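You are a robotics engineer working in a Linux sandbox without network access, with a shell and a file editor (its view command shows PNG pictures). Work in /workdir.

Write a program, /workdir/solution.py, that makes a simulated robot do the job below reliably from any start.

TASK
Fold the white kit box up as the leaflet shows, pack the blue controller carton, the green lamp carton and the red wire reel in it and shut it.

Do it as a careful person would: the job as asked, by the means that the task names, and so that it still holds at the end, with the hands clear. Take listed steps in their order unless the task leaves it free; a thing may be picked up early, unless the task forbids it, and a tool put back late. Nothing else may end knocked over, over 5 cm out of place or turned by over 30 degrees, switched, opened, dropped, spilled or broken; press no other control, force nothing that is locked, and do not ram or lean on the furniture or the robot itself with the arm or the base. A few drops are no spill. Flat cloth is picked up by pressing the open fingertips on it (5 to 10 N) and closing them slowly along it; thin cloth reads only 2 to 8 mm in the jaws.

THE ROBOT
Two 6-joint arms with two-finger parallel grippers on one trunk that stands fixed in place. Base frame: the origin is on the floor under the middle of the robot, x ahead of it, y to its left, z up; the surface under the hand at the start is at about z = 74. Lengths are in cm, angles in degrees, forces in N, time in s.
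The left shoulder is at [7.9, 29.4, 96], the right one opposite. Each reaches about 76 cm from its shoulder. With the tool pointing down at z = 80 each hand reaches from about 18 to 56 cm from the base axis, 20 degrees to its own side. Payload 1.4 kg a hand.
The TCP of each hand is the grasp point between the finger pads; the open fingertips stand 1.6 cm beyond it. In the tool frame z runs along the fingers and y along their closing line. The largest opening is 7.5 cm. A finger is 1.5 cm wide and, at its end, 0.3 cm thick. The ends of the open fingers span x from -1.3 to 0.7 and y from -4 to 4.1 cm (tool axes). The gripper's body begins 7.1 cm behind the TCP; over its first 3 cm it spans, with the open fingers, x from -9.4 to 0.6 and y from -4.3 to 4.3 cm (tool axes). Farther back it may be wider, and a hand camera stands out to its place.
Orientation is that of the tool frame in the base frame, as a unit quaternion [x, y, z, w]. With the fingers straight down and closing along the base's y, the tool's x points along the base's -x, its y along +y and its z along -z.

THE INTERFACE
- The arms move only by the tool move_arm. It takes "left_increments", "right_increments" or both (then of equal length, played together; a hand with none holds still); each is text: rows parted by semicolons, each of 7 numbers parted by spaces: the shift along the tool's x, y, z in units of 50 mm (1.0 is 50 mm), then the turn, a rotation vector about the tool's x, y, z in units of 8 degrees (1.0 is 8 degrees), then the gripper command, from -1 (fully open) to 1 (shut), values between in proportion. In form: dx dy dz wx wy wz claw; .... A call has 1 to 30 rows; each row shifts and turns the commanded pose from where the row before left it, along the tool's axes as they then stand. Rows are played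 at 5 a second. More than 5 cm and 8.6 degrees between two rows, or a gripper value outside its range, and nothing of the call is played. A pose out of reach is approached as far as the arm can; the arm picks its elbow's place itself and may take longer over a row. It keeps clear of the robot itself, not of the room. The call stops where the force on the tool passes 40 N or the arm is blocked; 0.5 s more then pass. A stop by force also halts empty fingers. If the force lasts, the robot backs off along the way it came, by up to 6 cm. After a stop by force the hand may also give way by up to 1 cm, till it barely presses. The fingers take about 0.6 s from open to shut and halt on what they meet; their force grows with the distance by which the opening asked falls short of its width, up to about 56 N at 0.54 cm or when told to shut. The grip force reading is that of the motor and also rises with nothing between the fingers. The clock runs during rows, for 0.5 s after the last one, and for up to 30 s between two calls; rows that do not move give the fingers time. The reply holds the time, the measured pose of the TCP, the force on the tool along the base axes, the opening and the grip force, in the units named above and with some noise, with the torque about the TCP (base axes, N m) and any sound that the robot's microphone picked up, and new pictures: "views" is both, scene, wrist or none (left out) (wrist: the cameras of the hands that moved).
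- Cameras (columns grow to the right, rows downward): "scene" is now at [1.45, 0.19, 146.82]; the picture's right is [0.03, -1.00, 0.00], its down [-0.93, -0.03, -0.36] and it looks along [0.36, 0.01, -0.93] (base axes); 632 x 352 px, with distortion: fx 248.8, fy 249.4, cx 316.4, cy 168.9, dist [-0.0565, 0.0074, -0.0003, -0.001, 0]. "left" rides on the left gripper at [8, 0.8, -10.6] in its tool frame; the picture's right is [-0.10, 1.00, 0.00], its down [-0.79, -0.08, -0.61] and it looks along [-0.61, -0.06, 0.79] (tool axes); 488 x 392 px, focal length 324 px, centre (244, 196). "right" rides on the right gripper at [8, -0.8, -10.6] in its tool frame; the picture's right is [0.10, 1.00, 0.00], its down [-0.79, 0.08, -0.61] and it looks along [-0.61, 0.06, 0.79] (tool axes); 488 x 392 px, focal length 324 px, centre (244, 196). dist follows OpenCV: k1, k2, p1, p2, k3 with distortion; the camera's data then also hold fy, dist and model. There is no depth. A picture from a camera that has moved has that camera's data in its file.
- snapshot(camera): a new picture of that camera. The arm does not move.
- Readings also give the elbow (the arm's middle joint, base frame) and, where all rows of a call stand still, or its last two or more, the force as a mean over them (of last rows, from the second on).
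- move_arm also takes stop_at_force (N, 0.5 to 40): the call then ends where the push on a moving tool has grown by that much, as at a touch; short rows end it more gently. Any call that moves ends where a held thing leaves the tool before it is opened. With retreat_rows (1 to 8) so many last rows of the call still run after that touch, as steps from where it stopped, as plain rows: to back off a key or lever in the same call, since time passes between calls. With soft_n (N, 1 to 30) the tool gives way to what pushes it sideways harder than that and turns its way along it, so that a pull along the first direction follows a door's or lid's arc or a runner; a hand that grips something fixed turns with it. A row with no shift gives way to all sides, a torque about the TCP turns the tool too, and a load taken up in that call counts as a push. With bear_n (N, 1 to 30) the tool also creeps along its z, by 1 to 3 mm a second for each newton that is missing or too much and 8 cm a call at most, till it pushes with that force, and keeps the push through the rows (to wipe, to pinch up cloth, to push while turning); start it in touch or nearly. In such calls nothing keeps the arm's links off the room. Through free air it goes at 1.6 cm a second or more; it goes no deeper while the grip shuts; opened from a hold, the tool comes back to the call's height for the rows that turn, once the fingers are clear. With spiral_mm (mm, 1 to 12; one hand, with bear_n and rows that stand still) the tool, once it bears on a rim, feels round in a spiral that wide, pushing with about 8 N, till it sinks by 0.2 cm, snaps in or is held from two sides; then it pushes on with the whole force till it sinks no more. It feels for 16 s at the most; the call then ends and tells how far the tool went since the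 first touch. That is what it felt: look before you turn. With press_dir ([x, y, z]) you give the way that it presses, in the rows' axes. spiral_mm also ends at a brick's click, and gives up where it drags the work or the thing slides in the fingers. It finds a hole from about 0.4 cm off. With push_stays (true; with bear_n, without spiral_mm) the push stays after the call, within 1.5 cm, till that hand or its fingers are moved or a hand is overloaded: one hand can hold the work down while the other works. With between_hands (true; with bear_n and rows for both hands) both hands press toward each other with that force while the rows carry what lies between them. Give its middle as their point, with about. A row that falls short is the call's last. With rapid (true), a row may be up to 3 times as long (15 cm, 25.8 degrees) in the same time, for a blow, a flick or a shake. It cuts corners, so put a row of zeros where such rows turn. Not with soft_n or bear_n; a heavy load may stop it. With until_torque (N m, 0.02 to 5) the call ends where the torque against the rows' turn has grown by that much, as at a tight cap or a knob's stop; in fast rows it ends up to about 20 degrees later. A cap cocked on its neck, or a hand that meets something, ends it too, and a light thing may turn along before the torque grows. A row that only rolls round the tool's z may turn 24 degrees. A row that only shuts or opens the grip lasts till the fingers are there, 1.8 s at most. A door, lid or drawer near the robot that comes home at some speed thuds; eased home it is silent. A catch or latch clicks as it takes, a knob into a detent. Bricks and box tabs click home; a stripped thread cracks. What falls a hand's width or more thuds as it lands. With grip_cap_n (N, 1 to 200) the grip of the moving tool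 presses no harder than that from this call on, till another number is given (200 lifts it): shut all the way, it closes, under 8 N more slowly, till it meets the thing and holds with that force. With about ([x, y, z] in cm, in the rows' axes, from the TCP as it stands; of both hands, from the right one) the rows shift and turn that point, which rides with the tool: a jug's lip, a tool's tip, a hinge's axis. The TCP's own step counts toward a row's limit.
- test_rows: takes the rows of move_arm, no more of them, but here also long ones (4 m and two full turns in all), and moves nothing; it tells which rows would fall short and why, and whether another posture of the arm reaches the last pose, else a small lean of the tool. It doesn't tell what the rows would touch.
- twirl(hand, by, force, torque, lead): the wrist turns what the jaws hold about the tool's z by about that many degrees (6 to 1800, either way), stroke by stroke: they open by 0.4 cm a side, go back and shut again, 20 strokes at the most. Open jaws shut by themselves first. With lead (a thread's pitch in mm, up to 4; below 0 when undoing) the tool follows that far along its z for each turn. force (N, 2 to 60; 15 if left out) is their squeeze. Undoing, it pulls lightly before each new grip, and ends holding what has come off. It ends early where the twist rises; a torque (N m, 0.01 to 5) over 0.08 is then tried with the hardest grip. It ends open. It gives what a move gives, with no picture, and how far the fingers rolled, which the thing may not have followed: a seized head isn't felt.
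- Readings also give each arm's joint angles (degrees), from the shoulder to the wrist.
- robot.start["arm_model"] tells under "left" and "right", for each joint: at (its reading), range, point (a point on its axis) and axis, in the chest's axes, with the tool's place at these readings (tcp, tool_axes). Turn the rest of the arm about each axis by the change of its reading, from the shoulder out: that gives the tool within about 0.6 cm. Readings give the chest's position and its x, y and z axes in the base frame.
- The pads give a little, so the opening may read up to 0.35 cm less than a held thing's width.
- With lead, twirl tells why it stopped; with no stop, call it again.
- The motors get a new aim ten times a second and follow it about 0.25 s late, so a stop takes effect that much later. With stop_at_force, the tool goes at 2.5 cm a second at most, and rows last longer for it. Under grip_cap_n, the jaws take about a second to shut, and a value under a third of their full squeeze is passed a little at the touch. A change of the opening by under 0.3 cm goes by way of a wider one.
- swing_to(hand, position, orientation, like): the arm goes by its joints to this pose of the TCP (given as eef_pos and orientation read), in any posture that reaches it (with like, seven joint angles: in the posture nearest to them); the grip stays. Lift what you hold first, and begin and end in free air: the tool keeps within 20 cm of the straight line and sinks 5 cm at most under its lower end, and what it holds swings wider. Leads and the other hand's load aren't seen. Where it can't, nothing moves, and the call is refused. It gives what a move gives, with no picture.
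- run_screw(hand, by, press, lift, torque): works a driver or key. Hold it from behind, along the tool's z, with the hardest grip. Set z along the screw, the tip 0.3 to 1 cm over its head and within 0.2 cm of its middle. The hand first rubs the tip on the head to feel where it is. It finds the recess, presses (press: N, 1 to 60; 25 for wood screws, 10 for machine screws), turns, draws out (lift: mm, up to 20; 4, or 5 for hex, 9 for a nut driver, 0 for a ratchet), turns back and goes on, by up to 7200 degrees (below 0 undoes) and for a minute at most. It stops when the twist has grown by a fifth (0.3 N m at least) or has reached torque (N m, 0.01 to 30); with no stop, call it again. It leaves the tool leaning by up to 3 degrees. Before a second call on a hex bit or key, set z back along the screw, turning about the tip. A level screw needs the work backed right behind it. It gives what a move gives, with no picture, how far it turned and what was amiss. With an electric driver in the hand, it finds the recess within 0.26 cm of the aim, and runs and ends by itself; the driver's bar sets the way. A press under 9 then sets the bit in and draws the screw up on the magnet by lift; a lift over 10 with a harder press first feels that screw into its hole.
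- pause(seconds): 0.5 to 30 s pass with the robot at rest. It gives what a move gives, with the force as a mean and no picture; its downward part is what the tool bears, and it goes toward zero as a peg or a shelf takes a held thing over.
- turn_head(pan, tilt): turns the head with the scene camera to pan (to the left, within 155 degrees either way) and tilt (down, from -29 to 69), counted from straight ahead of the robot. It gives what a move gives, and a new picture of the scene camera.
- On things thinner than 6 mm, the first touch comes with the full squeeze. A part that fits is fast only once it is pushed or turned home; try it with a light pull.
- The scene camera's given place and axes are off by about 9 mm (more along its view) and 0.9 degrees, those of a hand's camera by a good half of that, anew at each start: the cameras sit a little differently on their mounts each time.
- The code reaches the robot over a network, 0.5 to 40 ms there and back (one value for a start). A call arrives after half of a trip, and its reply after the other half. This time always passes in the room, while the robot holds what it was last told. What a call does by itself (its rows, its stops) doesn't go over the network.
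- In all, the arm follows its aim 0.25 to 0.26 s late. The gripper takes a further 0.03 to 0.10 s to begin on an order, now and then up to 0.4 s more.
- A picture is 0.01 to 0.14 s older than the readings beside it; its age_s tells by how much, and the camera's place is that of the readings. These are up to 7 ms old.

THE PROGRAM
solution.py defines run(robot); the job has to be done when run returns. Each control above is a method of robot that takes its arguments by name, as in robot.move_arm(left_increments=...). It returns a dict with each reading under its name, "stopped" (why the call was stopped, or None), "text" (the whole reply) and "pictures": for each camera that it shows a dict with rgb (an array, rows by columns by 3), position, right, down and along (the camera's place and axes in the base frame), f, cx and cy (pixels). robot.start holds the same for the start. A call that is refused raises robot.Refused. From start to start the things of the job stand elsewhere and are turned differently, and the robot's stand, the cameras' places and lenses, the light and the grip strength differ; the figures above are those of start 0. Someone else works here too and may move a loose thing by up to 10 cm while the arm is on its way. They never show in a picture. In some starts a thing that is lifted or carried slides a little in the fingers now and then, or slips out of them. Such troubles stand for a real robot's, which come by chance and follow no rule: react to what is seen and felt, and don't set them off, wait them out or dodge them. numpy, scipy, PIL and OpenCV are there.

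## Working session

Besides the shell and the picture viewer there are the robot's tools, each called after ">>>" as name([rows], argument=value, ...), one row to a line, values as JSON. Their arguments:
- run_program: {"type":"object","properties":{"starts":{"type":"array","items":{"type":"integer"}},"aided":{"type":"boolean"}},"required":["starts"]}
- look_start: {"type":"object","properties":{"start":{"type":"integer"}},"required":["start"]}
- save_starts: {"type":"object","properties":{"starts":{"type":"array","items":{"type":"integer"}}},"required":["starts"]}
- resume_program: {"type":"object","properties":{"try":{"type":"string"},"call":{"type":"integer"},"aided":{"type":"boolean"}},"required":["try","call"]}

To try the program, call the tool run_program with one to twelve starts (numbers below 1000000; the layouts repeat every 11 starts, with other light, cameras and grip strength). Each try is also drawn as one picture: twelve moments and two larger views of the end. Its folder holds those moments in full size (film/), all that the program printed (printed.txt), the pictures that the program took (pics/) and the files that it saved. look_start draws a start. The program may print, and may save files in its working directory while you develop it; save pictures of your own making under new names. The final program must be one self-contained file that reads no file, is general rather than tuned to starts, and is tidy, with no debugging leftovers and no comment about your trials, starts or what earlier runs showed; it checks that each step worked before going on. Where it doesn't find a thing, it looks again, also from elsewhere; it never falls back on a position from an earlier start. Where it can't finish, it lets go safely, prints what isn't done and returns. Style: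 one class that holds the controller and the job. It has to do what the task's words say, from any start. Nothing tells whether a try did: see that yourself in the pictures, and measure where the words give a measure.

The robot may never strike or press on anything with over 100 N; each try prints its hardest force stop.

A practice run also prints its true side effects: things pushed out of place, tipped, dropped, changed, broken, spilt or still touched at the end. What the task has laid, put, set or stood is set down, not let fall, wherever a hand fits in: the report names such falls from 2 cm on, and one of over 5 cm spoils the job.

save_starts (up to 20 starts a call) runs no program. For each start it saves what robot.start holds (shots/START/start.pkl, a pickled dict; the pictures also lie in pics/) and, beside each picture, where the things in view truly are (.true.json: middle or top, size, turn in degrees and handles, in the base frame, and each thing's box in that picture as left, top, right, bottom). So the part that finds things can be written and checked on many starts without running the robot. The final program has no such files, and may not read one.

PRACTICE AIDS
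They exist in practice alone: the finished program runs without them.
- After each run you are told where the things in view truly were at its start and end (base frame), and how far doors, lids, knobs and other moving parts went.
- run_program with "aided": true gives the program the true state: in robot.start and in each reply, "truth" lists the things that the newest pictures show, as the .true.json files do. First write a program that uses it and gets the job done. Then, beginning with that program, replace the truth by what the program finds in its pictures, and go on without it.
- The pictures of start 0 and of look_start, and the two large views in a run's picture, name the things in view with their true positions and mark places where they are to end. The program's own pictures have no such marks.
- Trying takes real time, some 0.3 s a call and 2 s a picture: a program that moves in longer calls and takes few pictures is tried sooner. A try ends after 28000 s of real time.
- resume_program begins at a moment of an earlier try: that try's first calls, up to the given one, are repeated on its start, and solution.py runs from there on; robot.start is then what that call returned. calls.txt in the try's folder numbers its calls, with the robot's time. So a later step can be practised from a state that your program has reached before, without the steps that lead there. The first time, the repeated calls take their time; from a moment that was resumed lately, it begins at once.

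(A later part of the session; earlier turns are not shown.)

```bash
cd /workdir; for d in runs/071_*; do echo == $d; grep -E '  !' $d/log.txt | grep -v "click" | cut -c1-120; done; cat src/c_vision.py
```

```text
== runs/071_start1
524   ! stopped in row 1 (left hand): the held thing left the tool; the commanded pose is now the measured one
527   ! stopped in row 1 (left hand): the held thing left the tool; the commanded pose is now the measured one
529   ! stopped in row 1 (left hand): the held thing left the tool; the commanded pose is now the measured one
== runs/071_start10
523   ! stopped in row 1 (left hand): the held thing left the tool; the commanded pose is now the measured one
526   ! stopped in row 1 (left hand): the held thing left the tool; the commanded pose is now the measured one
== runs/071_start7
270   ! stopped in row 3 (right hand): the held thing left the tool; the commanded pose is now the measured one
535   ! stopped in row 1 (left hand): the held thing left the tool; the commanded pose is now the measured one
537   ! stopped in row 1 (left hand): the held thing left the tool; the commanded pose is now the measured one
539   ! stopped in row 1 (left hand): the held thing left the tool; the commanded pose is now the measured one
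== runs/071_start9
184   ! stopped in row 1 (left hand): the force on the tool passed its limit at 40 N (the readings are from after the st
200   ! stopped in row 1 (left hand): the force on the tool passed its limit at 40 N (the readings are from after the st
522   ! stopped in row 2 (left hand): the held thing left the tool; the commanded pose is now the measured one
524   ! stopped in row 1 (left hand): the held thing left the tool; the commanded pose is now the measured one
526   ! stopped in row 1 (left hand): the held thing left the tool; the commanded pose is now the measured one
528   ! stopped in row 1 (left hand): the held thing left the tool; the commanded pose is now the measured one
    # ---------------------------------------------------------------- pictures

    def view(self, name):
        """A new picture, with the camera at its calibrated place and the robot masked out."""
        if name != 'scene':
            self.call('pause', seconds=0.5)
        view = camera_of(self.call('snapshot', camera=name)['pictures'][name])
        view.name, view.given = name, (view.p, view.R)
        view.q = None if name == 'scene' else self.joints(name)
        view.p, view.R = self.camera_pose(view, self.arm, self.head)
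        view.mask = self.robot_mask(view)
        if name not in self.colours:
            self.colours[name] = self.learn_colours(view)
        self.colour(view, *self.colours[name])
        return view

    @staticmethod
    def colour(view, wood, card):
        blueness = view.rgb[..., 2] - wood[2] / wood[0] * view.rgb[..., 0]
        darkness = 0.5 * np.maximum(0.8 * wood[0] - view.rgb[..., 0], 0)
        view.card = gaussian_filter([blueness, blueness + darkness], (0, 0.6, 0.6))
        view.balanced = view.rgb / card

    def camera_pose(self, view, arms, head):
        p, R = view.given
        if view.name == 'scene':
            return p + head[:3], from_rotvec(head[3:]) @ R
        nominal, arm = self.nominal[view.name], arms[view.name]
        (read, read_axes), (true, true_axes) = forward(nominal, view.q)[:2], forward(arm, view.q)[:2]
        axes = R @ nominal.eye_axes.T
        tip = true + (p - axes @ nominal.eye - read)
        axes = true_axes @ read_axes.T @ axes
        return tip + axes @ arm.eye, axes @ arm.eye_axes

    def robot_mask(self, view):
        mask = np.zeros(view.rgb.shape[:2], np.uint8)
        for hand in HANDS:
            tip, R, joints, _ = forward(self.arm[hand], self.joints(hand))
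            own, half = view.name == hand, self.width(hand) / 2
            margin = 0.35 if hand in self.tips else 1.0
            margin += 0 if own else 0.4
            solids = [[(x, y, z) for x in (1, -9.6) for y in (-6.5, 6.5) for z in (-8.3, -13)]]
            sections = ((margin, -0.5, 0.25), (-4, -4.2, 1.0), (-8.7, -9.4, 2.6))
            for way in (1, -1):
                solids += [[(x, way * (half + y), z) for z, fin, thick in pair
                            for x in (0.6 + margin, fin - margin) for y in (-margin, thick + margin)]
                           for pair in (sections[:2], sections[1:])]
            solids = [tip + np.array(solid) @ R.T for solid in solids]
            if not own:
                ball = np.vstack([np.eye(3), -np.eye(3)])
                wrist = tip - 16 * R[:, 2]
                for a, b, radius in ((wrist, tip + R @ self.arm[hand].eye, 3.2),
                                     (wrist, joints[4], 6.5), (joints[4], joints[3], 7),
                                     (joints[3], joints[2], 8), (joints[2], joints[1], 8)):
                    solids.append(np.vstack([a + radius * ball, b + radius * ball]))
            for solid in solids:
                if ((solid - view.p) @ view.R[:, 2] > 3).any():
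                    outline = cv2.convexHull(project(view, solid).astype(np.int32))
                    cv2.fillConvexPoly(mask, outline, 1)
        return mask

    @staticmethod
    def learn_colours(view):
        """The colours that this camera gives to the wood and to the white card."""
        table = grid(28, 62, -35, 35, TABLE, 0.4)
        colours = resample(view, view.rgb, table)[resample(view, view.mask, table, 1) == 0]
        colours = colours[colours[:, 0] > 40]
        if len(colours) < 200:
            raise Trouble(f'the {view.name} camera does not see the table')
        ratio = colours[:, 2] / colours[:, 0]
        split = np.mean(np.percentile(ratio, [5, 92]))
        return np.median(colours[ratio < split], 0), np.median(colours[ratio >= split], 0)

    def cardness(self, view, points):
        """From -1 for wood to 1 for card at these points, and 0 where the view cannot tell."""
        wood, card = self.colours[view.name]
        colours = resample(view, view.balanced, points)
        ratio, low = colours[..., 2] / (colours[..., 0] + 1e-3), wood[2] / wood[0] * card[0] / card[2]
        score = np.clip(2 * (ratio - low) / (1 - low) - 1, -1, 1)
        seen = (resample(view, view.mask, points, 1) == 0) & (colours[..., 0] > 0.15)
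        return (score * seen * np.where(score > 0, np.minimum(colours[..., 0] / 0.6, 1), 1)).astype(np.float32)

    # ---------------------------------------------------------------- the box

    def search_box(self, view, turns):
        """Match the box's silhouette, turned by each of these angles, all over the table."""
        step, reach = 0.5, 32
        x, y, yaw = self.box
        around = grid(x - reach, x + reach + 0.1, y - reach, y + reach + 0.1, TABLE, step)
        depth, _ = cast(panel_frames(self.box, self.bend), view.p, around.reshape(-1, 3) - view.p)
        shape = (depth < 2).reshape(around.shape[:2]).astype(np.float32)
        template = 2.5 * shape - 1.5 * cv2.dilate(shape, np.ones((11, 11)))
        seen = self.cardness(view, grid(15 - reach, 70 + reach, -40 - reach, 40 + reach, TABLE, step))
        matches = []
        for angle in turns:
            spin = cv2.getRotationMatrix2D((reach / step, reach / step), float(angle), 1)
            scores = cv2.matchTemplate(seen, cv2.warpAffine(template, spin, shape.shape), cv2.TM_CCORR)
            _, score, _, (column, row) = cv2.minMaxLoc(scores)
            matches.append((score, 15 + row * step, -40 + column * step, wrap(yaw + angle)))
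        return vec(*max(matches)[1:])

    @staticmethod
    def fit(views, box, bend, spread, reach):
        """Fit the box's edges to the views.

        The unknowns are the box's x, y and yaw, the bends, and a shift and a turn of each camera.
        `spread` is how far each may stray, `reach` how far off an edge is first looked for.
        """
        first = 3 + len(CREASES)
        prior = np.r_[box, [bend[name] for name in CREASES], np.zeros(6 * len(views))]
        state, free = prior.copy(), np.flatnonzero(spread)
        pull = np.diag(spread[free] ** -2.0)

        def unpack(x):
            cameras = [nudged(view, change) for view, change in zip(views, x[first:].reshape(-1, 6))]
            return panel_frames(x[:3], dict(zip(CREASES, x[3:first]))), cameras

        def misses(x):
            frames, cameras = unpack(x)
            return np.concatenate([((project(camera, edge_points(frames, which)) - target) * normals).sum(1)
                                   for camera, (which, target, normals, *_) in zip(cameras, matches)])

        for span in np.r_[np.geomspace(reach, 0.2, int(3 + 2 * np.sqrt(reach))), 0.2]:
            frames, cameras = unpack(state)
            matches = []
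            for camera in cameras:
                which, pixels, normals, kind = visible_edges(frames, camera, np.arange(len(EDGE_POINT)))
                window = max(2, span * camera.lens[0, 0] / norm(camera.p - frames[1][0]))
                shift, clear = find_edges(camera, pixels, normals, kind, window)
                matches.append((which, pixels + shift[:, None] * normals, normals, clear,
                                np.full(len(which), window)))
            which, _, _, clear, window = (np.concatenate(part) for part in zip(*matches))
            miss = misses(state)
            J = np.stack([misses(state + 0.01 * np.eye(len(state))[k]) - miss for k in free], 1) / 0.01
            for share in (0.6, 0.4, 0.25, 0.18):
                scale = np.maximum(share * window, 0.7)
                weight = clear / (1 + (miss / scale) ** 2) ** 2 / (2 * scale) ** 2
                knowledge = J.T @ (J * weight[:, None])
                change = -np.linalg.solve(knowledge + pull,
                                          J.T @ (weight * miss) + pull @ (state - prior)[free])
                state[free] += change
                miss = miss + J @ change
        good = (clear > 0.25) & (abs(miss) < 1.5)
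        return SimpleNamespace(
            box=state[:3], bend=dict(zip(CREASES, state[3:first])), cameras=unpack(state)[1],
            knowledge=knowledge, good=good, panel=EDGE_PANEL[which],
            share=good.sum() / (len(good) + 10))

    def sight_blank(self, view, slack):
        """Locate a camera against the flat blank, for the calibration; None if that fails."""
        spread = np.r_[np.zeros(3 + len(CREASES)), np.repeat([slack, 2 * slack], 3)]
        for reach in (2 * slack, slack, 3 * slack):
            fit = self.fit([view], self.box, self.bend, spread, reach)
            if fit.share > 0.7 and fit.good.sum() > 100:
                camera, R = fit.cameras[0], turn(Z, self.box[2])
                noise = np.linalg.inv(fit.knowledge + 1e-3 * np.eye(6)) + np.diag(np.repeat([0.05, 0.15], 3) ** 2)
                return SimpleNamespace(
                    name=view.name, given=view.given, q=view.q, p=(camera.p - self.at(0, 0, 0)) @ R,
                    R=R.T @ camera.R, weight=np.linalg.cholesky(np.linalg.inv(noise)).T)
        return None

    def find_tips(self, hand, views):
        """The directions, in the hand camera's axes, in which it sees its two open fingertips."""
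        brightest = cv2.GaussianBlur(np.max([view.rgb.mean(2) for view in views], 0), (0, 0), 0.7)
        camera = placed(views[0], self.nominal[hand].eye, self.nominal[hand].eye_axes)
        found = []
        for way in (1, -1):
            tip = vec(0.48, way * 3.98, 0)
            left, top = project(camera, tip).astype(int) - 45
            window = brightest[top:top + 100, left:left + 90]
            dark, light = np.percentile(window, [2, 60])
            _, labels = cv2.connectedComponents((window < (dark + light) / 2).astype(np.uint8))
            rows, columns = np.nonzero(np.isin(labels, labels[-1]) & (labels > 0))
            if light > 2.2 * dark and len(rows) and rows.min() > 0:
                pixel = left + columns[rows <= rows.min() + 2].mean(), top + rows.min()
                found.append((tip, rays(camera, [pixel])[0] @ camera.R))
        return found

    def calibrate(self):
        """Work out the errors of the arms and cameras from pictures of the flat blank."""
        stations = ((0, 6, 15, 0, 0), (-6, 9, 8, 0, 35), (5, 5, 10, -70, 0), (-4, 0, 9, 30, -10),
                    (3, 8, 11, -125, 5), (2, -3, 8, 0, 22), (-8, 4, 12, -35, 12))
        sightings = [self.sight_blank(self.view('scene'), 1.0)]
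        for hand in HANDS:
            side, shoulder = SIDE[hand], self.arm[hand].point[0] * [1, 1, 0] + TABLE * Z
            middle = self.at(0, 3, 0) - shoulder
            middle = shoulder + middle * min(1, 44 / norm(middle))
            views = []
            for x, y, z, roll, lean in stations:
                goal = middle + (x, side * y, z), tool(level(180 + side * roll), side * Y, lean), OPEN
                if self.reachable(hand, [goal]) and goal[0][0] < self.leaflet - 14:
                    self.travel({hand: goal}, height=8)
                    views.append(self.view(hand))
            self.retire(hand)
            found = [self.sight_blank(view, 0.8 if self.sightings else 1.8) for view in views]
            if sum(sighting is not None for sighting in found) < 3:
                raise Trouble(f'the {hand} camera does not make out the blank')
            sightings += found
            self.tips[hand] = self.find_tips(hand, views)
        self.sightings.append((self.box, [sighting for sighting in sightings if sighting]))
        self.adjust()

    def adjust(self):
        """Choose the errors, and the places of the blank, that fit all sightings best."""
        spread = np.r_[ARM_ERRORS, ARM_ERRORS, HEAD_ERRORS, [5, 5, 8] * len(self.sightings)]

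        def unpack(x):
            x = x * spread
            arms = {hand: with_errors(self.nominal[hand], errors)
                    for hand, errors in zip(HANDS, x[:36].reshape(2, 18))}
            boxes = [box + change for (box, _), change in zip(self.sightings, x[42:].reshape(-1, 3))]
            return arms, x[36:42], boxes

        def misses(x):
            arms, head, boxes = unpack(x)
            parts = [x]
            for box, (_, sightings) in zip(boxes, self.sightings):
                origin, axes = vec(*box[:2], TABLE), turn(Z, box[2])
                for seen in sightings:
                    p, R = self.camera_pose(seen, arms, head)
                    miss = np.r_[p - origin - axes @ seen.p, to_rotvec(R @ (axes @ seen.R).T)]
                    parts.append(seen.weight @ miss)
            for hand, arm in arms.items():
                for tip, direction in self.tips[hand]:
                    local = (tip - arm.eye) @ arm.eye_axes
                    parts.append((local - local[2] * direction)[:2] / 0.04)
            return np.concatenate(parts)

        best = least_squares(misses, np.zeros(len(spread)), loss='soft_l1', f_scale=2.5, max_nfev=25).x
        self.arm, self.head, boxes = unpack(best)
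        self.box = boxes[-1]

    def at(self, x, y, z):
        """A point of the box frame in the base frame."""
        return vec(*self.box[:2], TABLE) + self.way(vec(x, y, z))

    def way(self, direction):
        return turn(Z, self.box[2]) @ direction

    def best_bend(self, views, name):
        """That angle of a crease for which the views show the most of its panels' edges."""
        moving = {name}
        for panel, (parent, *_) in PANELS.items():
            if parent in moving:
                moving.add(panel)
        which = np.flatnonzero(np.isin(EDGE_PANEL, [NAMES.index(panel) for panel in moving]))

        def evidence(angle):
            frames = panel_frames(self.box, {**self.bend, name: angle})
            total = 2 * np.exp(-0.5 * ((angle - self.bend[name]) / 8) ** 2)
            for view in views:
                _, *edges = visible_edges(frames, view, which)
                window = max(1.5, 0.25 * view.lens[0, 0] / norm(view.p - frames[1][0]))
                shift, clear = find_edges(view, *edges, window)
                total += (clear * np.exp(-0.5 * (shift / window) ** 2) - 0.3).sum()
            return total

        return max(np.arange(*self.working[name], 3.0), key=evidence)

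    def choose(self, *guesses):
        """Take over that one of these sets of bends which fits a new picture best."""
        views = [self.view('scene')]
        spread = np.r_[1, 1, 3, [4 * (name in guesses[0]) for name in CREASES], np.zeros(6)]
        self.bend = max(({**self.bend, **guess} for guess in guesses),
                        key=lambda bend: self.fit(views, self.box, bend, spread, 1.2).share)

    def look(self, *cameras, moved=0.5):
        """Find the box anew, and the bends of the creases being worked on.

        `moved` is how far the box is likely to have gone.
        """
        views = [self.view(name) for name in (*cameras, 'scene')]

        def refit(loose, moved):
            bends = [6 if name in loose else 2 * (self.bend[name] != 0) for name in CREASES]
            spread = np.r_[moved, moved, 4 * moved, bends]
            for view in views:
                spread = np.r_[spread, np.repeat([0.03, 0.02] if view.name == 'scene' else [0.1, 0.25], 3)]
            return self.fit(views, self.box, self.bend, spread, 1.5 * moved + 0.3)

        fit = refit((), moved)
        if fit.share < 0.55:
            self.box = self.search_box(views[-1], range(-45, 46, 3))
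            fit = max(fit, refit((), 1.0), key=lambda result: result.share)
        self.box = fit.box
        if self.working:
            for name in list(self.working) * min(2, len(self.working)):
                self.bend[name] = self.best_bend(fit.cameras, name)
            fit = refit(self.working, 0.3)
        if fit.share < 0.4:
            raise Trouble('the box is not to be seen as expected')
        self.box = fit.box
        self.bend = {name: angle * (abs(angle) > 3) for name, angle in fit.bend.items()}
        return fit

    # ---------------------------------------------------------------- the room and the items

    def survey(self):
        """Find the blank, the table's front edge and the leaflet."""
        self.travel({hand: (vec(30, 40 * SIDE[hand], TABLE + 19), tool(-X), OPEN) for hand in HANDS},
                    height=19)
        for tilt in (60, 54, 66):
            self.call('turn_head', pan=0, tilt=tilt)
            view = self.view('scene')
            self.box = vec(40, 0, 0)
            self.box = self.search_box(view, range(0, 360, 4))
            spread = np.r_[2, 2, 5, np.zeros(len(CREASES)), HEAD_ERRORS]
            fit = self.fit([view], self.box, self.bend, spread, 1.5)
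            if fit.share > 0.6:
                break
        else:
            raise Trouble('the flat blank is not to be seen')
        self.box = fit.box
        view = fit.cameras[0]
        table = grid(8, 95, -25, 25, TABLE, 0.5)
        depth, _ = cast(panel_frames(self.box, self.bend), view.p, table.reshape(-1, 3) - view.p)
        bare = cv2.erode((depth > 2).reshape(table.shape[:2]).astype(np.uint8), np.ones((5, 5))) > 0
        seen, red = self.cardness(view, table), resample(view, view.rgb, table)[..., 0]
        wood = (seen < -0.3) & (red > 0.6 * self.colours['scene'][0][0])
        self.table_edge = table[np.argmax(wood.sum(1) > 0.5 * bare.sum(1)), 0, 0]
        upright = cv2.erode(((seen > -0.2) & bare).astype(np.uint8), np.ones((15, 7)), anchor=(3, 0))
        beyond = table[upright.any(1) & (table[:, 0, 0] > self.table_edge + 35), 0, 0]
        self.leaflet = beyond.min() if len(beyond) else 80

    @staticmethod
    def coloured(view, name):
        """The pixels that have a carton's colour."""
        r, g, b = np.moveaxis(cv2.GaussianBlur(view.balanced, (0, 0), 0.6), -1, 0)
        if name == BLUE:
            return np.uint8((b > 1.25 * r + 0.03) & (b > 1.15 * g))
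        return np.uint8((g > 1.12 * r + 0.02) & (g > 1.12 * b))

    def find_carton(self, view, name, height):
        """Centre and heading of a carton whose bottom is this high, from its coloured outline."""
        blobs = cv2.morphologyEx(self.coloured(view, name), cv2.MORPH_CLOSE, np.ones((5, 5)))
        length, width = ITEMS[name]
        corners = np.array([(x * length / 2, y * width / 2, z * ITEM_HEIGHT)
                            for x in (1, -1) for y in (1, -1) for z in (0, 1)])
        compass = np.array([level(angle)[:2] for angle in range(0, 360, 10)]).T
        top, found = TABLE + height + ITEM_HEIGHT, []
        for contour in cv2.findContours(blobs, cv2.RETR_EXTERNAL, cv2.CHAIN_APPROX_SIMPLE)[0]:
            outline = on_plane(view, cv2.convexHull(contour), top)[:, :2].astype(np.float32)
            x, y = outline.mean(0)
            if not (0.5 < cv2.contourArea(outline) / (length * width) < 2.2 and 12 < x < 75 and abs(y) < 55):
                continue
            extent = (outline @ compass).max(0)

            def misses(pose):
                ends = vec(*pose[:2], TABLE + height) + corners @ turn(Z, pose[2]).T - view.p
                shadow = view.p + ends * (top - view.p[2]) / ends[:, 2:]
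                return np.r_[(shadow[:, :2] @ compass).max(0) - extent - pose[3], pose[3]]

            found += [least_squares(misses, (x, y, yaw, 0.1), loss='cauchy', f_scale=0.15)
                      for yaw in (0, 45, 90, 135)]
        found = [fit for fit in found if np.median(abs(fit.fun)) < 0.3 and abs(fit.x[3] - 0.2) < 0.6]
        return min(found, key=lambda fit: fit.cost).x[:3] if found else None

    def find_reel(self, view, height):
        """Centre of the reel whose bottom is this high: a white label inside a dark rim."""
        step = 0.12
        table = grid(12, 70, -55, 58, TABLE + height + ITEM_HEIGHT, step)
        seen = resample(view, view.mask | self.coloured(view, GREEN), table, 1) == 0
        seen &= (table - view.p) @ view.R[:, 2] > 5
        red, _, blue = np.moveaxis(np.sqrt(resample(view, view.balanced, table)), -1, 0)
        white, shade = np.minimum(red, blue), 0.3 * red + 0.7 * blue
        radius = np.linalg.norm(np.mgrid[-20:21, -20:21], axis=0) * step
        label, rim = (radius > 0.6) & (radius < 1.55), (radius > 1.95) & (radius < 2.3)
        compass = np.arctan2(*np.mgrid[-20:21, -20:21]) // (np.pi / 3) % 6

        def mean(image, zone):
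            return cv2.filter2D(np.float32(image), -1, zone / zone.sum())

        steps = np.sort([mean(white, label & (compass == k)) - mean(shade, rim & (compass == k))
                         for k in range(6)], 0)
        score = (steps[0] + steps[1] + steps.mean(0)) / 3 / (mean(white, label) + 0.1)
        score *= mean(seen, radius < 2.3) > 0.93
        row, column = np.unravel_index(score.argmax(), score.shape)
        return vec(*table[row, column, :2], 0) if score[row, column] > 0.23 else None

    def find_item(self, view, name, height=0.0):
        return self.find_reel(view, height) if name == REEL else self.find_carton(view, name, height)
```

View /workdir/runs/071_start9/film.png

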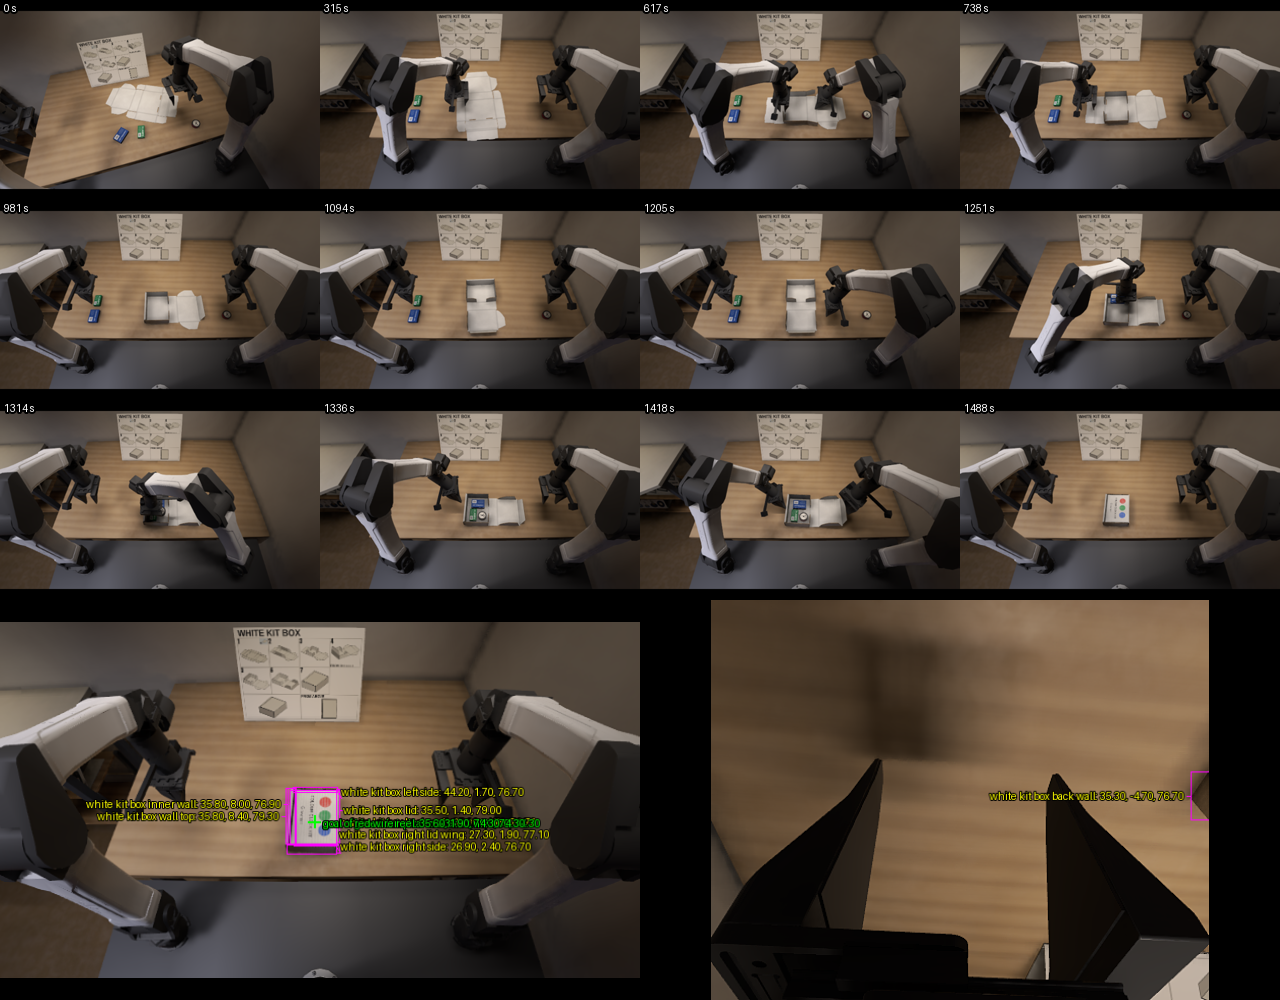

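>>> run_program(starts=[13,3,4,5,6,19], aided=true)

```text
start 13: the program ran to its end; ended at 1211 s after 753 calls; force stops 6, the hardest at 58 N; side effects: none; picture: runs/072_start13/film.png
truly, at the start (base frame, cm): white kit box middle [37.2, 7.1, 74.1], turned -94.0 degrees; blue controller carton middle [22.4, 28.5, 74.9], turned -149.0 degrees; white kit box inside top [37.4, 7.1, 74.3], turned -94.0 degrees; green lamp carton middle [21.4, -28.6, 74.9], turned -104.0 degrees; red wire reel middle [54.5, -27.0, 74.9], turned -81.0 degrees; white kit box front wall middle [28.0, 7.7, 74.1], turned to -0.0 degrees (shut 90.0, open 0.0); white kit box wall top middle [25.1, 7.8, 74.1], turned to -0.0 degrees (shut 90.0, open 0.0); white kit box left front ear middle [28.7, 18.8, 74.1], turned to -0.0 degrees (shut 90.0, open 0.0); white kit box inner wall middle [22.3, 8.0, 74.1], turned to -0.0 degrees (shut 90.0, open 0.0); white kit box left side middle [37.9, 18.3, 74.1], turned to -0.0 degrees (shut 90.0, open 0.0); white kit box right side middle [36.5, -4.1, 74.1], turned to -0.0 degrees (shut 90.0, open 0.0); white kit box right front ear middle [27.3, -3.5, 74.1], turned to -0.0 degrees (shut 90.0, open 0.0); white kit box back wall middle [46.4, 6.5, 74.1], turned to -0.0 degrees (shut 90.0, open 0.0); white kit box right back ear middle [45.7, -4.7, 74.1], turned to 0.0 degrees (shut 90.0, open 0.0); white kit box left back ear middle [47.1, 17.7, 74.1], turned to 0.0 degrees (shut 90.0, open 0.0); white kit box right lid wing middle [54.8, -4.1, 74.1], turned to 0.0 degrees (shut 90.0, open 0.0)
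truly, at the end (base frame, cm): white kit box middle [46.0, 0.2, 74.2], turned 92.0 degrees; blue controller carton middle [30.9, 37.0, 74.9], turned -179.0 degrees; white kit box inside top [45.8, 0.2, 74.3], turned 92.0 degrees; green lamp carton middle [30.4, -37.9, 74.9], turned -180.0 degrees; red wire reel middle [40.8, -38.1, 74.9], turned -171.0 degrees; white kit box right lid wing middle [27.4, 9.6, 74.7], turned to 16.8 degrees (shut 90.0, open 0.0); white kit box left lid wing middle [28.1, -10.5, 74.2], turned to 0.3 degrees (shut 90.0, open 0.0); white kit box right back ear middle [39.3, 5.8, 76.7], turned to 87.5 degrees (shut 90.0, open 0.0); white kit box right side middle [45.7, 8.9, 76.7], turned to 89.7 degrees (shut 90.0, open 0.0); white kit box left back ear middle [39.7, -5.8, 76.7], turned to 86.4 degrees (shut 90.0, open 0.0); white kit box left side middle [46.3, -8.4, 76.7], turned to 89.9 degrees (shut 90.0, open 0.0); white kit box lid flap middle [20.9, -0.6, 76.0], turned to 61.8 degrees (shut 90.0, open 0.0); white kit box lid middle [28.1, -0.4, 74.1], turned to 0.0 degrees (shut 90.0, open 0.0); white kit box back wall middle [36.7, -0.1, 74.2], turned to -0.0 degrees (shut 90.0, open 0.0); white kit box wall top middle [52.3, 0.5, 79.3], turned to 74.5 degrees (shut 90.0, open 0.0); white kit box inner wall middle [51.9, 0.5, 76.9], turned to 104.5 degrees (shut 90.0, open 0.0)
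truly, parts that move: white kit box front wall turns from 90 (shut) to 0 (open) degrees: -0 at the start, -0.5 to 90.6 on the way, 89.7 at the end; white kit box wall top turns from 90 (shut) to 0 (open) degrees: -0 at the start, -0.3 to 87.2 on the way, 74.5 at the end; white kit box left front ear turns from 90 (shut) to 0 (open) degrees: -0 at the start, -59.4 to 152.7 on the way, 89.6 at the end; white kit box inner wall turns from 90 (shut) to 0 (open) degrees: -0 at the start, -0 to 110.9 on the way, 104.5 at the end; white kit box left side turns from 90 (shut) to 0 (open) degrees: -0 at the start, -0 to 155.2 on the way, 89.9 at the end; white kit box right side turns from 90 (shut) to 0 (open) degrees: -0 at the start, -0 to 153.1 on the way, 89.7 at the end; white kit box right front ear turns from 90 (shut) to 0 (open) degrees: -0 at the start, -52.3 to 159.4 on the way, 89.6 at the end; white kit box back wall turns from 90 (shut) to 0 (open) degrees: -0 at the start, -1.8 to 0.7 on the way, -0 at the end
FAILED a hand was stopped on its way: stopped in row 13 (left hand): the force on the t

start 3: the program ran to its end; ended at 1451 s after 904 calls; force stops 0; side effects: none; picture: runs/072_start3/film.png
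truly, at the start (base frame, cm): white kit box middle [40.3, 4.3, 74.1], turned -65.0 degrees; blue controller carton middle [36.7, 26.3, 74.9], turned -105.0 degrees; white kit box inside top [40.5, 4.4, 74.3], turned -65.0 degrees; green lamp carton middle [39.8, -20.7, 74.9], turned -94.0 degrees; red wire reel middle [55.1, -15.4, 74.9], turned -40.0 degrees; white kit box right front ear middle [36.6, -9.7, 74.1], turned to -0.0 degrees (shut 90.0, open 0.0); white kit box inner wall middle [26.8, -1.9, 74.1], turned to -0.0 degrees (shut 90.0, open 0.0); white kit box wall top middle [29.3, -0.8, 74.1], turned to -0.0 degrees (shut 90.0, open 0.0); white kit box front wall middle [32.0, 0.5, 74.1], turned to -0.0 degrees (shut 90.0, open 0.0); white kit box right side middle [45.0, -5.9, 74.1], turned to -0.0 degrees (shut 90.0, open 0.0); white kit box left front ear middle [27.2, 10.6, 74.1], turned to -0.0 degrees (shut 90.0, open 0.0); white kit box left side middle [35.6, 14.5, 74.1], turned to -0.0 degrees (shut 90.0, open 0.0); white kit box left back ear middle [44.0, 18.3, 74.1], turned to 0.0 degrees (shut 90.0, open 0.0); white kit box back wall middle [48.7, 8.2, 74.1], turned to -0.0 degrees (shut 90.0, open 0.0); white kit box right back ear middle [53.4, -2.0, 74.1], turned to 0.0 degrees (shut 90.0, open 0.0); white kit box left lid wing middle [52.7, 21.1, 74.1], turned to 0.0 degrees (shut 90.0, open 0.0)
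truly, at the end (base frame, cm): white kit box middle [35.8, 2.2, 74.1], turned 179.0 degrees; blue controller carton middle [39.6, 1.8, 75.2], turned 89.0 degrees; white kit box inside top [35.8, 2.1, 74.3], turned 179.0 degrees; green lamp carton middle [32.6, 4.3, 75.2], turned 178.0 degrees; red wire reel middle [32.3, -0.6, 75.2], turned 150.0 degrees; white kit box wall top middle [35.9, 8.6, 79.3], turned to 77.3 degrees (shut 90.0, open 0.0); white kit box front wall middle [35.9, 8.9, 76.7], turned to 89.6 degrees (shut 90.0, open 0.0); white kit box inner wall middle [35.9, 8.2, 76.9], turned to 101.7 degrees (shut 90.0, open 0.0); white kit box lid flap middle [35.9, 7.8, 76.7], turned to 85.3 degrees (shut 90.0, open 0.0); white kit box back wall middle [35.7, -4.5, 76.7], turned to 87.7 degrees (shut 90.0, open 0.0); white kit box right back ear middle [29.9, -4.0, 76.7], turned to 89.5 degrees (shut 90.0, open 0.0); white kit box left back ear middle [41.5, -4.2, 76.7], turned to 89.5 degrees (shut 90.0, open 0.0); white kit box lid middle [35.8, 1.5, 79.0], turned to 94.5 degrees (shut 90.0, open 0.0); white kit box right side middle [27.1, 2.4, 76.7], turned to 89.7 degrees (shut 90.0, open 0.0); white kit box right lid wing middle [27.6, 1.9, 77.1], turned to 89.9 degrees (shut 90.0, open 0.0); white kit box left side middle [44.5, 2.1, 76.7], turned to 89.8 degrees (shut 90.0, open 0.0)
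truly, parts that move: white kit box right front ear turns from 90 (shut) to 0 (open) degrees: -0 at the start, -31.2 to 159.4 on the way, 89.6 at the end; white kit box inner wall turns from 90 (shut) to 0 (open) degrees: -0 at the start, -0 to 110.4 on the way, 101.7 at the end; white kit box wall top turns from 90 (shut) to 0 (open) degrees: -0 at the start, -1.8 to 85 on the way, 77.3 at the end; white kit box front wall turns from 90 (shut) to 0 (open) degrees: -0 at the start, -1.3 to 91.1 on the way, 89.6 at the end; white kit box right side turns from 90 (shut) to 0 (open) degrees: -0 at the start, -0 to 147.7 on the way, 89.7 at the end; white kit box left front ear turns from 90 (shut) to 0 (open) degrees: -0 at the start, -39.8 to 155.7 on the way, 89.6 at the end; white kit box left side turns from 90 (shut) to 0 (open) degrees: -0 at the start, -0 to 149.8 on the way, 89.8 at the end; white kit box left back ear turns from 90 (shut) to 0 (open) degrees: 0 at the start, -39.8 to 153.5 on the way, 89.5 at the end

start 4: the program ran to its end; ended at 172 s after 98 calls; force stops 0; side effects: none; picture: runs/072_start4/film.png
truly, at the start (base frame, cm): white kit box middle [42.6, 12.9, 74.1], turned -117.0 degrees; blue controller carton middle [47.0, 43.5, 74.9], turned 15.0 degrees; white kit box inside top [42.7, 12.8, 74.3], turned -117.0 degrees; green lamp carton middle [42.5, -18.2, 74.9], turned -95.0 degrees; red wire reel middle [56.6, -14.8, 74.9], turned 71.0 degrees; white kit box inner wall middle [29.2, 19.7, 74.1], turned to -0.0 degrees (shut 90.0, open 0.0); white kit box wall top middle [31.8, 18.4, 74.1], turned to -0.0 degrees (shut 90.0, open 0.0); white kit box front wall middle [34.3, 17.1, 74.1], turned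 to -0.0 degrees (shut 90.0, open 0.0); white kit box right front ear middle [29.2, 7.1, 74.1], turned to -0.0 degrees (shut 90.0, open 0.0); white kit box left front ear middle [39.4, 27.1, 74.1], turned to -0.0 degrees (shut 90.0, open 0.0); white kit box right side middle [37.5, 2.9, 74.1], turned to -0.0 degrees (shut 90.0, open 0.0); white kit box left side middle [47.6, 22.9, 74.1], turned to -0.0 degrees (shut 90.0, open 0.0); white kit box back wall middle [50.8, 8.7, 74.1], turned to -0.0 degrees (shut 90.0, open 0.0); white kit box right back ear middle [45.7, -1.2, 74.1], turned to 0.0 degrees (shut 90.0, open 0.0); white kit box left back ear middle [55.8, 18.7, 74.1], turned to 0.0 degrees (shut 90.0, open 0.0); white kit box lid middle [58.5, 4.8, 74.1], turned to -0.0 degrees (shut 90.0, open 0.0)
truly, at the end (base frame, cm): white kit box middle [42.6, 12.9, 74.1], turned -117.0 degrees; blue controller carton middle [47.0, 43.5, 74.9], turned 15.0 degrees; white kit box inside top [42.7, 12.8, 74.3], turned -117.0 degrees; green lamp carton middle [32.8, -38.1, 74.9], turned 180.0 degrees; red wire reel middle [42.3, -38.4, 74.9], turned 160.0 degrees; white kit box left front ear middle [39.4, 27.1, 74.1], turned to -0.0 degrees (shut 90.0, open 0.0); white kit box inner wall middle [29.2, 19.7, 74.1], turned to -0.0 degrees (shut 90.0, open 0.0); white kit box wall top middle [31.8, 18.4, 74.1], turned to -0.0 degrees (shut 90.0, open 0.0); white kit box front wall middle [34.3, 17.1, 74.1], turned to -0.0 degrees (shut 90.0, open 0.0); white kit box left side middle [47.6, 22.9, 74.1], turned to -0.0 degrees (shut 90.0, open 0.0); white kit box right front ear middle [29.2, 7.1, 74.1], turned to -0.0 degrees (shut 90.0, open 0.0); white kit box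 left back ear middle [55.8, 18.7, 74.1], turned to 0.0 degrees (shut 90.0, open 0.0); white kit box right side middle [37.5, 2.9, 74.1], turned to -0.0 degrees (shut 90.0, open 0.0); white kit box back wall middle [50.8, 8.7, 74.1], turned to -0.0 degrees (shut 90.0, open 0.0); white kit box right back ear middle [45.7, -1.2, 74.1], turned to 0.0 degrees (shut 90.0, open 0.0); white kit box right lid wing middle [54.2, -4.3, 74.1], turned to 0.0 degrees (shut 90.0, open 0.0)
truly, parts that move: white kit box inner wall turns from 90 (shut) to 0 (open) degrees: -0 at the start, -0 to -0 on the way, -0 at the end; white kit box wall top turns from 90 (shut) to 0 (open) degrees: -0 at the start, -0 to -0 on the way, -0 at the end; white kit box front wall turns from 90 (shut) to 0 (open) degrees: -0 at the start, -0 to -0 on the way, -0 at the end; white kit box right front ear turns from 90 (shut) to 0 (open) degrees: -0 at the start, -0 to -0 on the way, -0 at the end; white kit box left front ear turns from 90 (shut) to 0 (open) degrees: -0 at the start, -0 to -0 on the way, -0 at the end; white kit box right side turns from 90 (shut) to 0 (open) degrees: -0 at the start, -0 to -0 on the way, -0 at the end; white kit box left side turns from 90 (shut) to 0 (open) degrees: -0 at the start, -0 to -0 on the way, -0 at the end; white kit box back wall turns from 90 (shut) to 0 (open) degrees: -0 at the start, -0 to -0 on the way, -0 at the end
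FAILED a hand was stopped on its way: stopped in row 7 (right hand): the arm was blocke

start 5: the program ran to its end; ended at 167 s after 98 calls; force stops 0; side effects: none; picture: runs/072_start5/film.png
truly, at the start (base frame, cm): white kit box middle [43.0, 6.1, 74.1], turned -113.0 degrees; blue controller carton middle [37.4, 38.9, 74.9], turned 71.0 degrees; white kit box inside top [43.1, 6.0, 74.3], turned -113.0 degrees; green lamp carton middle [31.7, -10.3, 74.9], turned 168.0 degrees; red wire reel middle [46.1, -22.6, 74.9], turned -59.0 degrees; white kit box right side middle [38.6, -4.3, 74.1], turned to -0.0 degrees (shut 90.0, open 0.0); white kit box right front ear middle [30.1, -0.7, 74.1], turned to -0.0 degrees (shut 90.0, open 0.0); white kit box inner wall middle [29.2, 11.9, 74.1], turned to -0.0 degrees (shut 90.0, open 0.0); white kit box wall top middle [31.8, 10.8, 74.1], turned to -0.0 degrees (shut 90.0, open 0.0); white kit box right back ear middle [47.1, -7.8, 74.1], turned to 0.0 degrees (shut 90.0, open 0.0); white kit box front wall middle [34.4, 9.7, 74.1], turned to -0.0 degrees (shut 90.0, open 0.0); white kit box left front ear middle [38.8, 20.0, 74.1], turned to -0.0 degrees (shut 90.0, open 0.0); white kit box left side middle [47.3, 16.4, 74.1], turned to -0.0 degrees (shut 90.0, open 0.0); white kit box back wall middle [51.5, 2.5, 74.1], turned to -0.0 degrees (shut 90.0, open 0.0); white kit box right lid wing middle [55.9, -10.3, 74.1], turned to 0.0 degrees (shut 90.0, open 0.0); white kit box lid middle [59.5, -0.8, 74.1], turned to -0.0 degrees (shut 90.0, open 0.0)
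truly, at the end (base frame, cm): white kit box middle [43.0, 6.1, 74.1], turned -113.0 degrees; blue controller carton middle [37.4, 38.9, 74.9], turned 71.0 degrees; white kit box inside top [43.1, 6.0, 74.3], turned -113.0 degrees; green lamp carton middle [42.9, -38.0, 74.9], turned 180.0 degrees; red wire reel middle [33.3, -38.2, 74.9], turned -70.0 degrees; white kit box left front ear middle [38.8, 20.0, 74.1], turned to -0.0 degrees (shut 90.0, open 0.0); white kit box inner wall middle [29.2, 11.9, 74.1], turned to -0.0 degrees (shut 90.0, open 0.0); white kit box wall top middle [31.8, 10.8, 74.1], turned to -0.0 degrees (shut 90.0, open 0.0); white kit box left side middle [47.3, 16.4, 74.1], turned to -0.0 degrees (shut 90.0, open 0.0); white kit box front wall middle [34.4, 9.7, 74.1], turned to -0.0 degrees (shut 90.0, open 0.0); white kit box right back ear middle [47.1, -7.8, 74.1], turned to 0.0 degrees (shut 90.0, open 0.0); white kit box right side middle [38.6, -4.3, 74.1], turned to -0.0 degrees (shut 90.0, open 0.0); white kit box left back ear middle [55.8, 12.9, 74.1], turned to 0.0 degrees (shut 90.0, open 0.0); white kit box right front ear middle [30.1, -0.7, 74.1], turned to -0.0 degrees (shut 90.0, open 0.0); white kit box right lid wing middle [55.9, -10.3, 74.1], turned to 0.0 degrees (shut 90.0, open 0.0); white kit box back wall middle [51.5, 2.5, 74.1], turned to -0.0 degrees (shut 90.0, open 0.0)
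truly, parts that move: white kit box right side turns from 90 (shut) to 0 (open) degrees: -0 at the start, -0 to -0 on the way, -0 at the end; white kit box right front ear turns from 90 (shut) to 0 (open) degrees: -0 at the start, -0 to -0 on the way, -0 at the end; white kit box inner wall turns from 90 (shut) to 0 (open) degrees: -0 at the start, -0 to -0 on the way, -0 at the end; white kit box wall top turns from 90 (shut) to 0 (open) degrees: -0 at the start, -0 to -0 on the way, -0 at the end; white kit box right back ear turns from 90 (shut) to 0 (open) degrees: 0 at the start, 0 to 0 on the way, 0 at the end; white kit box front wall turns from 90 (shut) to 0 (open) degrees: -0 at the start, -0 to -0 on the way, -0 at the end; white kit box left front ear turns from 90 (shut) to 0 (open) degrees: -0 at the start, -0 to -0 on the way, -0 at the end; white kit box left side turns from 90 (shut) to 0 (open) degrees: -0 at the start, -0 to -0 on the way, -0 at the end
FAILED a hand was stopped on its way: stopped in row 8 (right hand): the arm was blocke

start 6: the program ran to its end; ended at 1139 s after 703 calls; force stops 2, the hardest at 40 N; side effects: kit box front is still touched; kit box inner is still touched; picture: runs/072_start6/film.png
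truly, at the start (base frame, cm): white kit box middle [40.4, -2.8, 74.1], turned -69.0 degrees; blue controller carton middle [35.5, 17.3, 74.9], turned 165.0 degrees; white kit box inside top [40.6, -2.7, 74.3], turned -69.0 degrees; green lamp carton middle [49.6, -23.9, 74.9], turned -169.0 degrees; red wire reel middle [25.4, -31.4, 74.9], turned -29.0 degrees; white kit box left front ear middle [27.7, 4.3, 74.1], turned to -0.0 degrees (shut 90.0, open 0.0); white kit box left side middle [36.4, 7.7, 74.1], turned to -0.0 degrees (shut 90.0, open 0.0); white kit box front wall middle [31.8, -6.1, 74.1], turned to -0.0 degrees (shut 90.0, open 0.0); white kit box wall top middle [29.1, -7.1, 74.1], turned to -0.0 degrees (shut 90.0, open 0.0); white kit box inner wall middle [26.4, -8.2, 74.1], turned to -0.0 degrees (shut 90.0, open 0.0); white kit box right front ear middle [35.8, -16.6, 74.1], turned to -0.0 degrees (shut 90.0, open 0.0); white kit box left back ear middle [44.9, 11.0, 74.1], turned to 0.0 degrees (shut 90.0, open 0.0); white kit box right side middle [44.4, -13.3, 74.1], turned to -0.0 degrees (shut 90.0, open 0.0); white kit box back wall middle [49.0, 0.5, 74.1], turned to -0.0 degrees (shut 90.0, open 0.0); white kit box right back ear middle [53.0, -9.9, 74.1], turned to 0.0 degrees (shut 90.0, open 0.0); white kit box left lid wing middle [53.8, 13.2, 74.1], turned to 0.0 degrees (shut 90.0, open 0.0)
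truly, at the end (base frame, cm): white kit box middle [32.3, 28.2, 85.7], turned -179.0 degrees; white kit box inside top [32.3, 28.0, 85.7], turned -179.0 degrees; green lamp carton middle [43.9, -37.7, 74.9], turned 179.0 degrees; red wire reel middle [33.8, -37.8, 74.9], turned 59.0 degrees; white kit box front wall middle [32.1, 33.3, 90.8], turned to 87.2 degrees (shut 90.0, open 0.0); white kit box inner wall middle [32.2, 31.4, 90.9], turned to 102.9 degrees (shut 90.0, open 0.0); white kit box wall top middle [32.1, 32.1, 93.3], turned to 47.4 degrees (shut 90.0, open 0.0); white kit box right front ear middle [26.4, 32.8, 90.5], turned to 89.4 degrees (shut 90.0, open 0.0); white kit box left front ear middle [37.9, 33.0, 90.7], turned to 89.4 degrees (shut 90.0, open 0.0); white kit box right side middle [23.6, 27.0, 87.9], turned to 89.4 degrees (shut 90.0, open 0.0); white kit box left side middle [40.9, 27.3, 88.1], turned to 89.2 degrees (shut 90.0, open 0.0); white kit box right back ear middle [26.5, 21.2, 85.3], turned to 87.3 degrees (shut 90.0, open 0.0); white kit box left back ear middle [38.2, 21.1, 85.3], turned to 82.7 degrees (shut 90.0, open 0.0); white kit box back wall middle [32.4, 19.8, 81.9], turned to 0.0 degrees (shut 90.0, open 0.0); white kit box lid middle [32.6, 11.8, 78.4], turned to 0.4 degrees (shut 90.0, open 0.0); white kit box right lid wing middle [22.5, 11.4, 78.2], turned to 0.0 degrees (shut 90.0, open 0.0)
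truly, parts that move: white kit box left front ear turns from 90 (shut) to 0 (open) degrees: -0 at the start, -57.6 to 154 on the way, 89.4 at the end; white kit box left side turns from 90 (shut) to 0 (open) degrees: -0 at the start, -0 to 154.7 on the way, 89.2 at the end; white kit box front wall turns from 90 (shut) to 0 (open) degrees: -0 at the start, -0.8 to 90.7 on the way, 87.2 at the end; white kit box wall top turns from 90 (shut) to 0 (open) degrees: -0 at the start, -1 to 82.7 on the way, 47.4 at the end; white kit box inner wall turns from 90 (shut) to 0 (open) degrees: -0 at the start, -0 to 130.6 on the way, 102.9 at the end; white kit box right front ear turns from 90 (shut) to 0 (open) degrees: -0 at the start, -61.1 to 158.8 on the way, 89.4 at the end; white kit box left back ear turns from 90 (shut) to 0 (open) degrees: 0 at the start, -57.6 to 155.4 on the way, 82.7 at the end; white kit box right side turns from 90 (shut) to 0 (open) degrees: -0 at the start, -0 to 155.7 on the way, 89.4 at the end
FAILED the tabs have not clicked into the floor

start 19: the program ran to its end; ended at 1484 s after 925 calls; force stops 2, the hardest at 40 N; side effects: none; picture: runs/072_start19/film.png
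truly, at the start (base frame, cm): white kit box middle [45.1, 12.5, 74.1], turned -46.0 degrees; blue controller carton middle [22.5, 1.0, 74.9], turned -106.0 degrees; white kit box inside top [45.2, 12.6, 74.3], turned -46.0 degrees; green lamp carton middle [50.6, -18.0, 74.9], turned 44.0 degrees; red wire reel middle [32.2, -11.6, 74.9], turned -117.0 degrees; white kit box left front ear middle [30.7, 14.2, 74.1], turned to -0.0 degrees (shut 90.0, open 0.0); white kit box inner wall middle [34.3, 2.2, 74.1], turned to -0.0 degrees (shut 90.0, open 0.0); white kit box wall top middle [36.3, 4.1, 74.1], turned to -0.0 degrees (shut 90.0, open 0.0); white kit box front wall middle [38.4, 6.1, 74.1], turned to -0.0 degrees (shut 90.0, open 0.0); white kit box left side middle [37.3, 20.6, 74.1], turned to -0.0 degrees (shut 90.0, open 0.0); white kit box right front ear middle [46.1, -2.0, 74.1], turned to -0.0 degrees (shut 90.0, open 0.0); white kit box left back ear middle [44.0, 27.0, 74.1], turned to 0.0 degrees (shut 90.0, open 0.0); white kit box back wall middle [51.8, 18.9, 74.1], turned to -0.0 degrees (shut 90.0, open 0.0); white kit box right side middle [52.8, 4.4, 74.1], turned to -0.0 degrees (shut 90.0, open 0.0); white kit box right back ear middle [59.5, 10.8, 74.1], turned to 0.0 degrees (shut 90.0, open 0.0); white kit box left lid wing middle [51.3, 32.4, 74.1], turned to 0.0 degrees (shut 90.0, open 0.0)
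truly, at the end (base frame, cm): white kit box middle [36.3, 2.8, 74.1], turned 179.0 degrees; blue controller carton middle [40.4, 2.5, 75.2], turned -91.0 degrees; white kit box inside top [36.3, 2.6, 74.3], turned 179.0 degrees; green lamp carton middle [33.2, 5.2, 75.2], turned -2.0 degrees; red wire reel middle [32.7, 0.2, 75.2], turned -53.0 degrees; white kit box wall top middle [36.5, 9.1, 79.3], turned to 77.0 degrees (shut 90.0, open 0.0); white kit box front wall middle [36.5, 9.5, 76.7], turned to 89.6 degrees (shut 90.0, open 0.0); white kit box inner wall middle [36.5, 8.8, 76.9], turned to 102.0 degrees (shut 90.0, open 0.0); white kit box lid flap middle [36.4, 8.3, 76.8], turned to 85.8 degrees (shut 90.0, open 0.0); white kit box back wall middle [36.2, -4.0, 76.7], turned to 87.6 degrees (shut 90.0, open 0.0); white kit box lid middle [36.3, 2.1, 79.1], turned to 94.0 degrees (shut 90.0, open 0.0); white kit box right back ear middle [30.4, -3.4, 76.7], turned to 89.5 degrees (shut 90.0, open 0.0); white kit box right side middle [27.7, 3.0, 76.7], turned to 89.7 degrees (shut 90.0, open 0.0); white kit box right lid wing middle [28.1, 2.5, 77.2], turned to 89.2 degrees (shut 90.0, open 0.0); white kit box left back ear middle [42.0, -3.7, 76.7], turned to 89.5 degrees (shut 90.0, open 0.0); white kit box left side middle [45.0, 2.6, 76.7], turned to 89.9 degrees (shut 90.0, open 0.0)
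truly, parts that move: white kit box left front ear turns from 90 (shut) to 0 (open) degrees: -0 at the start, -69.9 to 152.7 on the way, 89.6 at the end; white kit box inner wall turns from 90 (shut) to 0 (open) degrees: -0 at the start, -0 to 111 on the way, 102 at the end; white kit box wall top turns from 90 (shut) to 0 (open) degrees: -0 at the start, -0.9 to 84.8 on the way, 77 at the end; white kit box front wall turns from 90 (shut) to 0 (open) degrees: -0 at the start, -0.9 to 91.1 on the way, 89.6 at the end; white kit box left side turns from 90 (shut) to 0 (open) degrees: -0 at the start, -0 to 158.4 on the way, 89.9 at the end; white kit box right front ear turns from 90 (shut) to 0 (open) degrees: -0 at the start, -38.5 to 159.1 on the way, 90.7 at the end; white kit box left back ear turns from 90 (shut) to 0 (open) degrees: 0 at the start, -69.8 to 152.8 on the way, 89.5 at the end; white kit box back wall turns from 90 (shut) to 0 (open) degrees: -0 at the start, -1.1 to 90.5 on the way, 87.6 at the end
```

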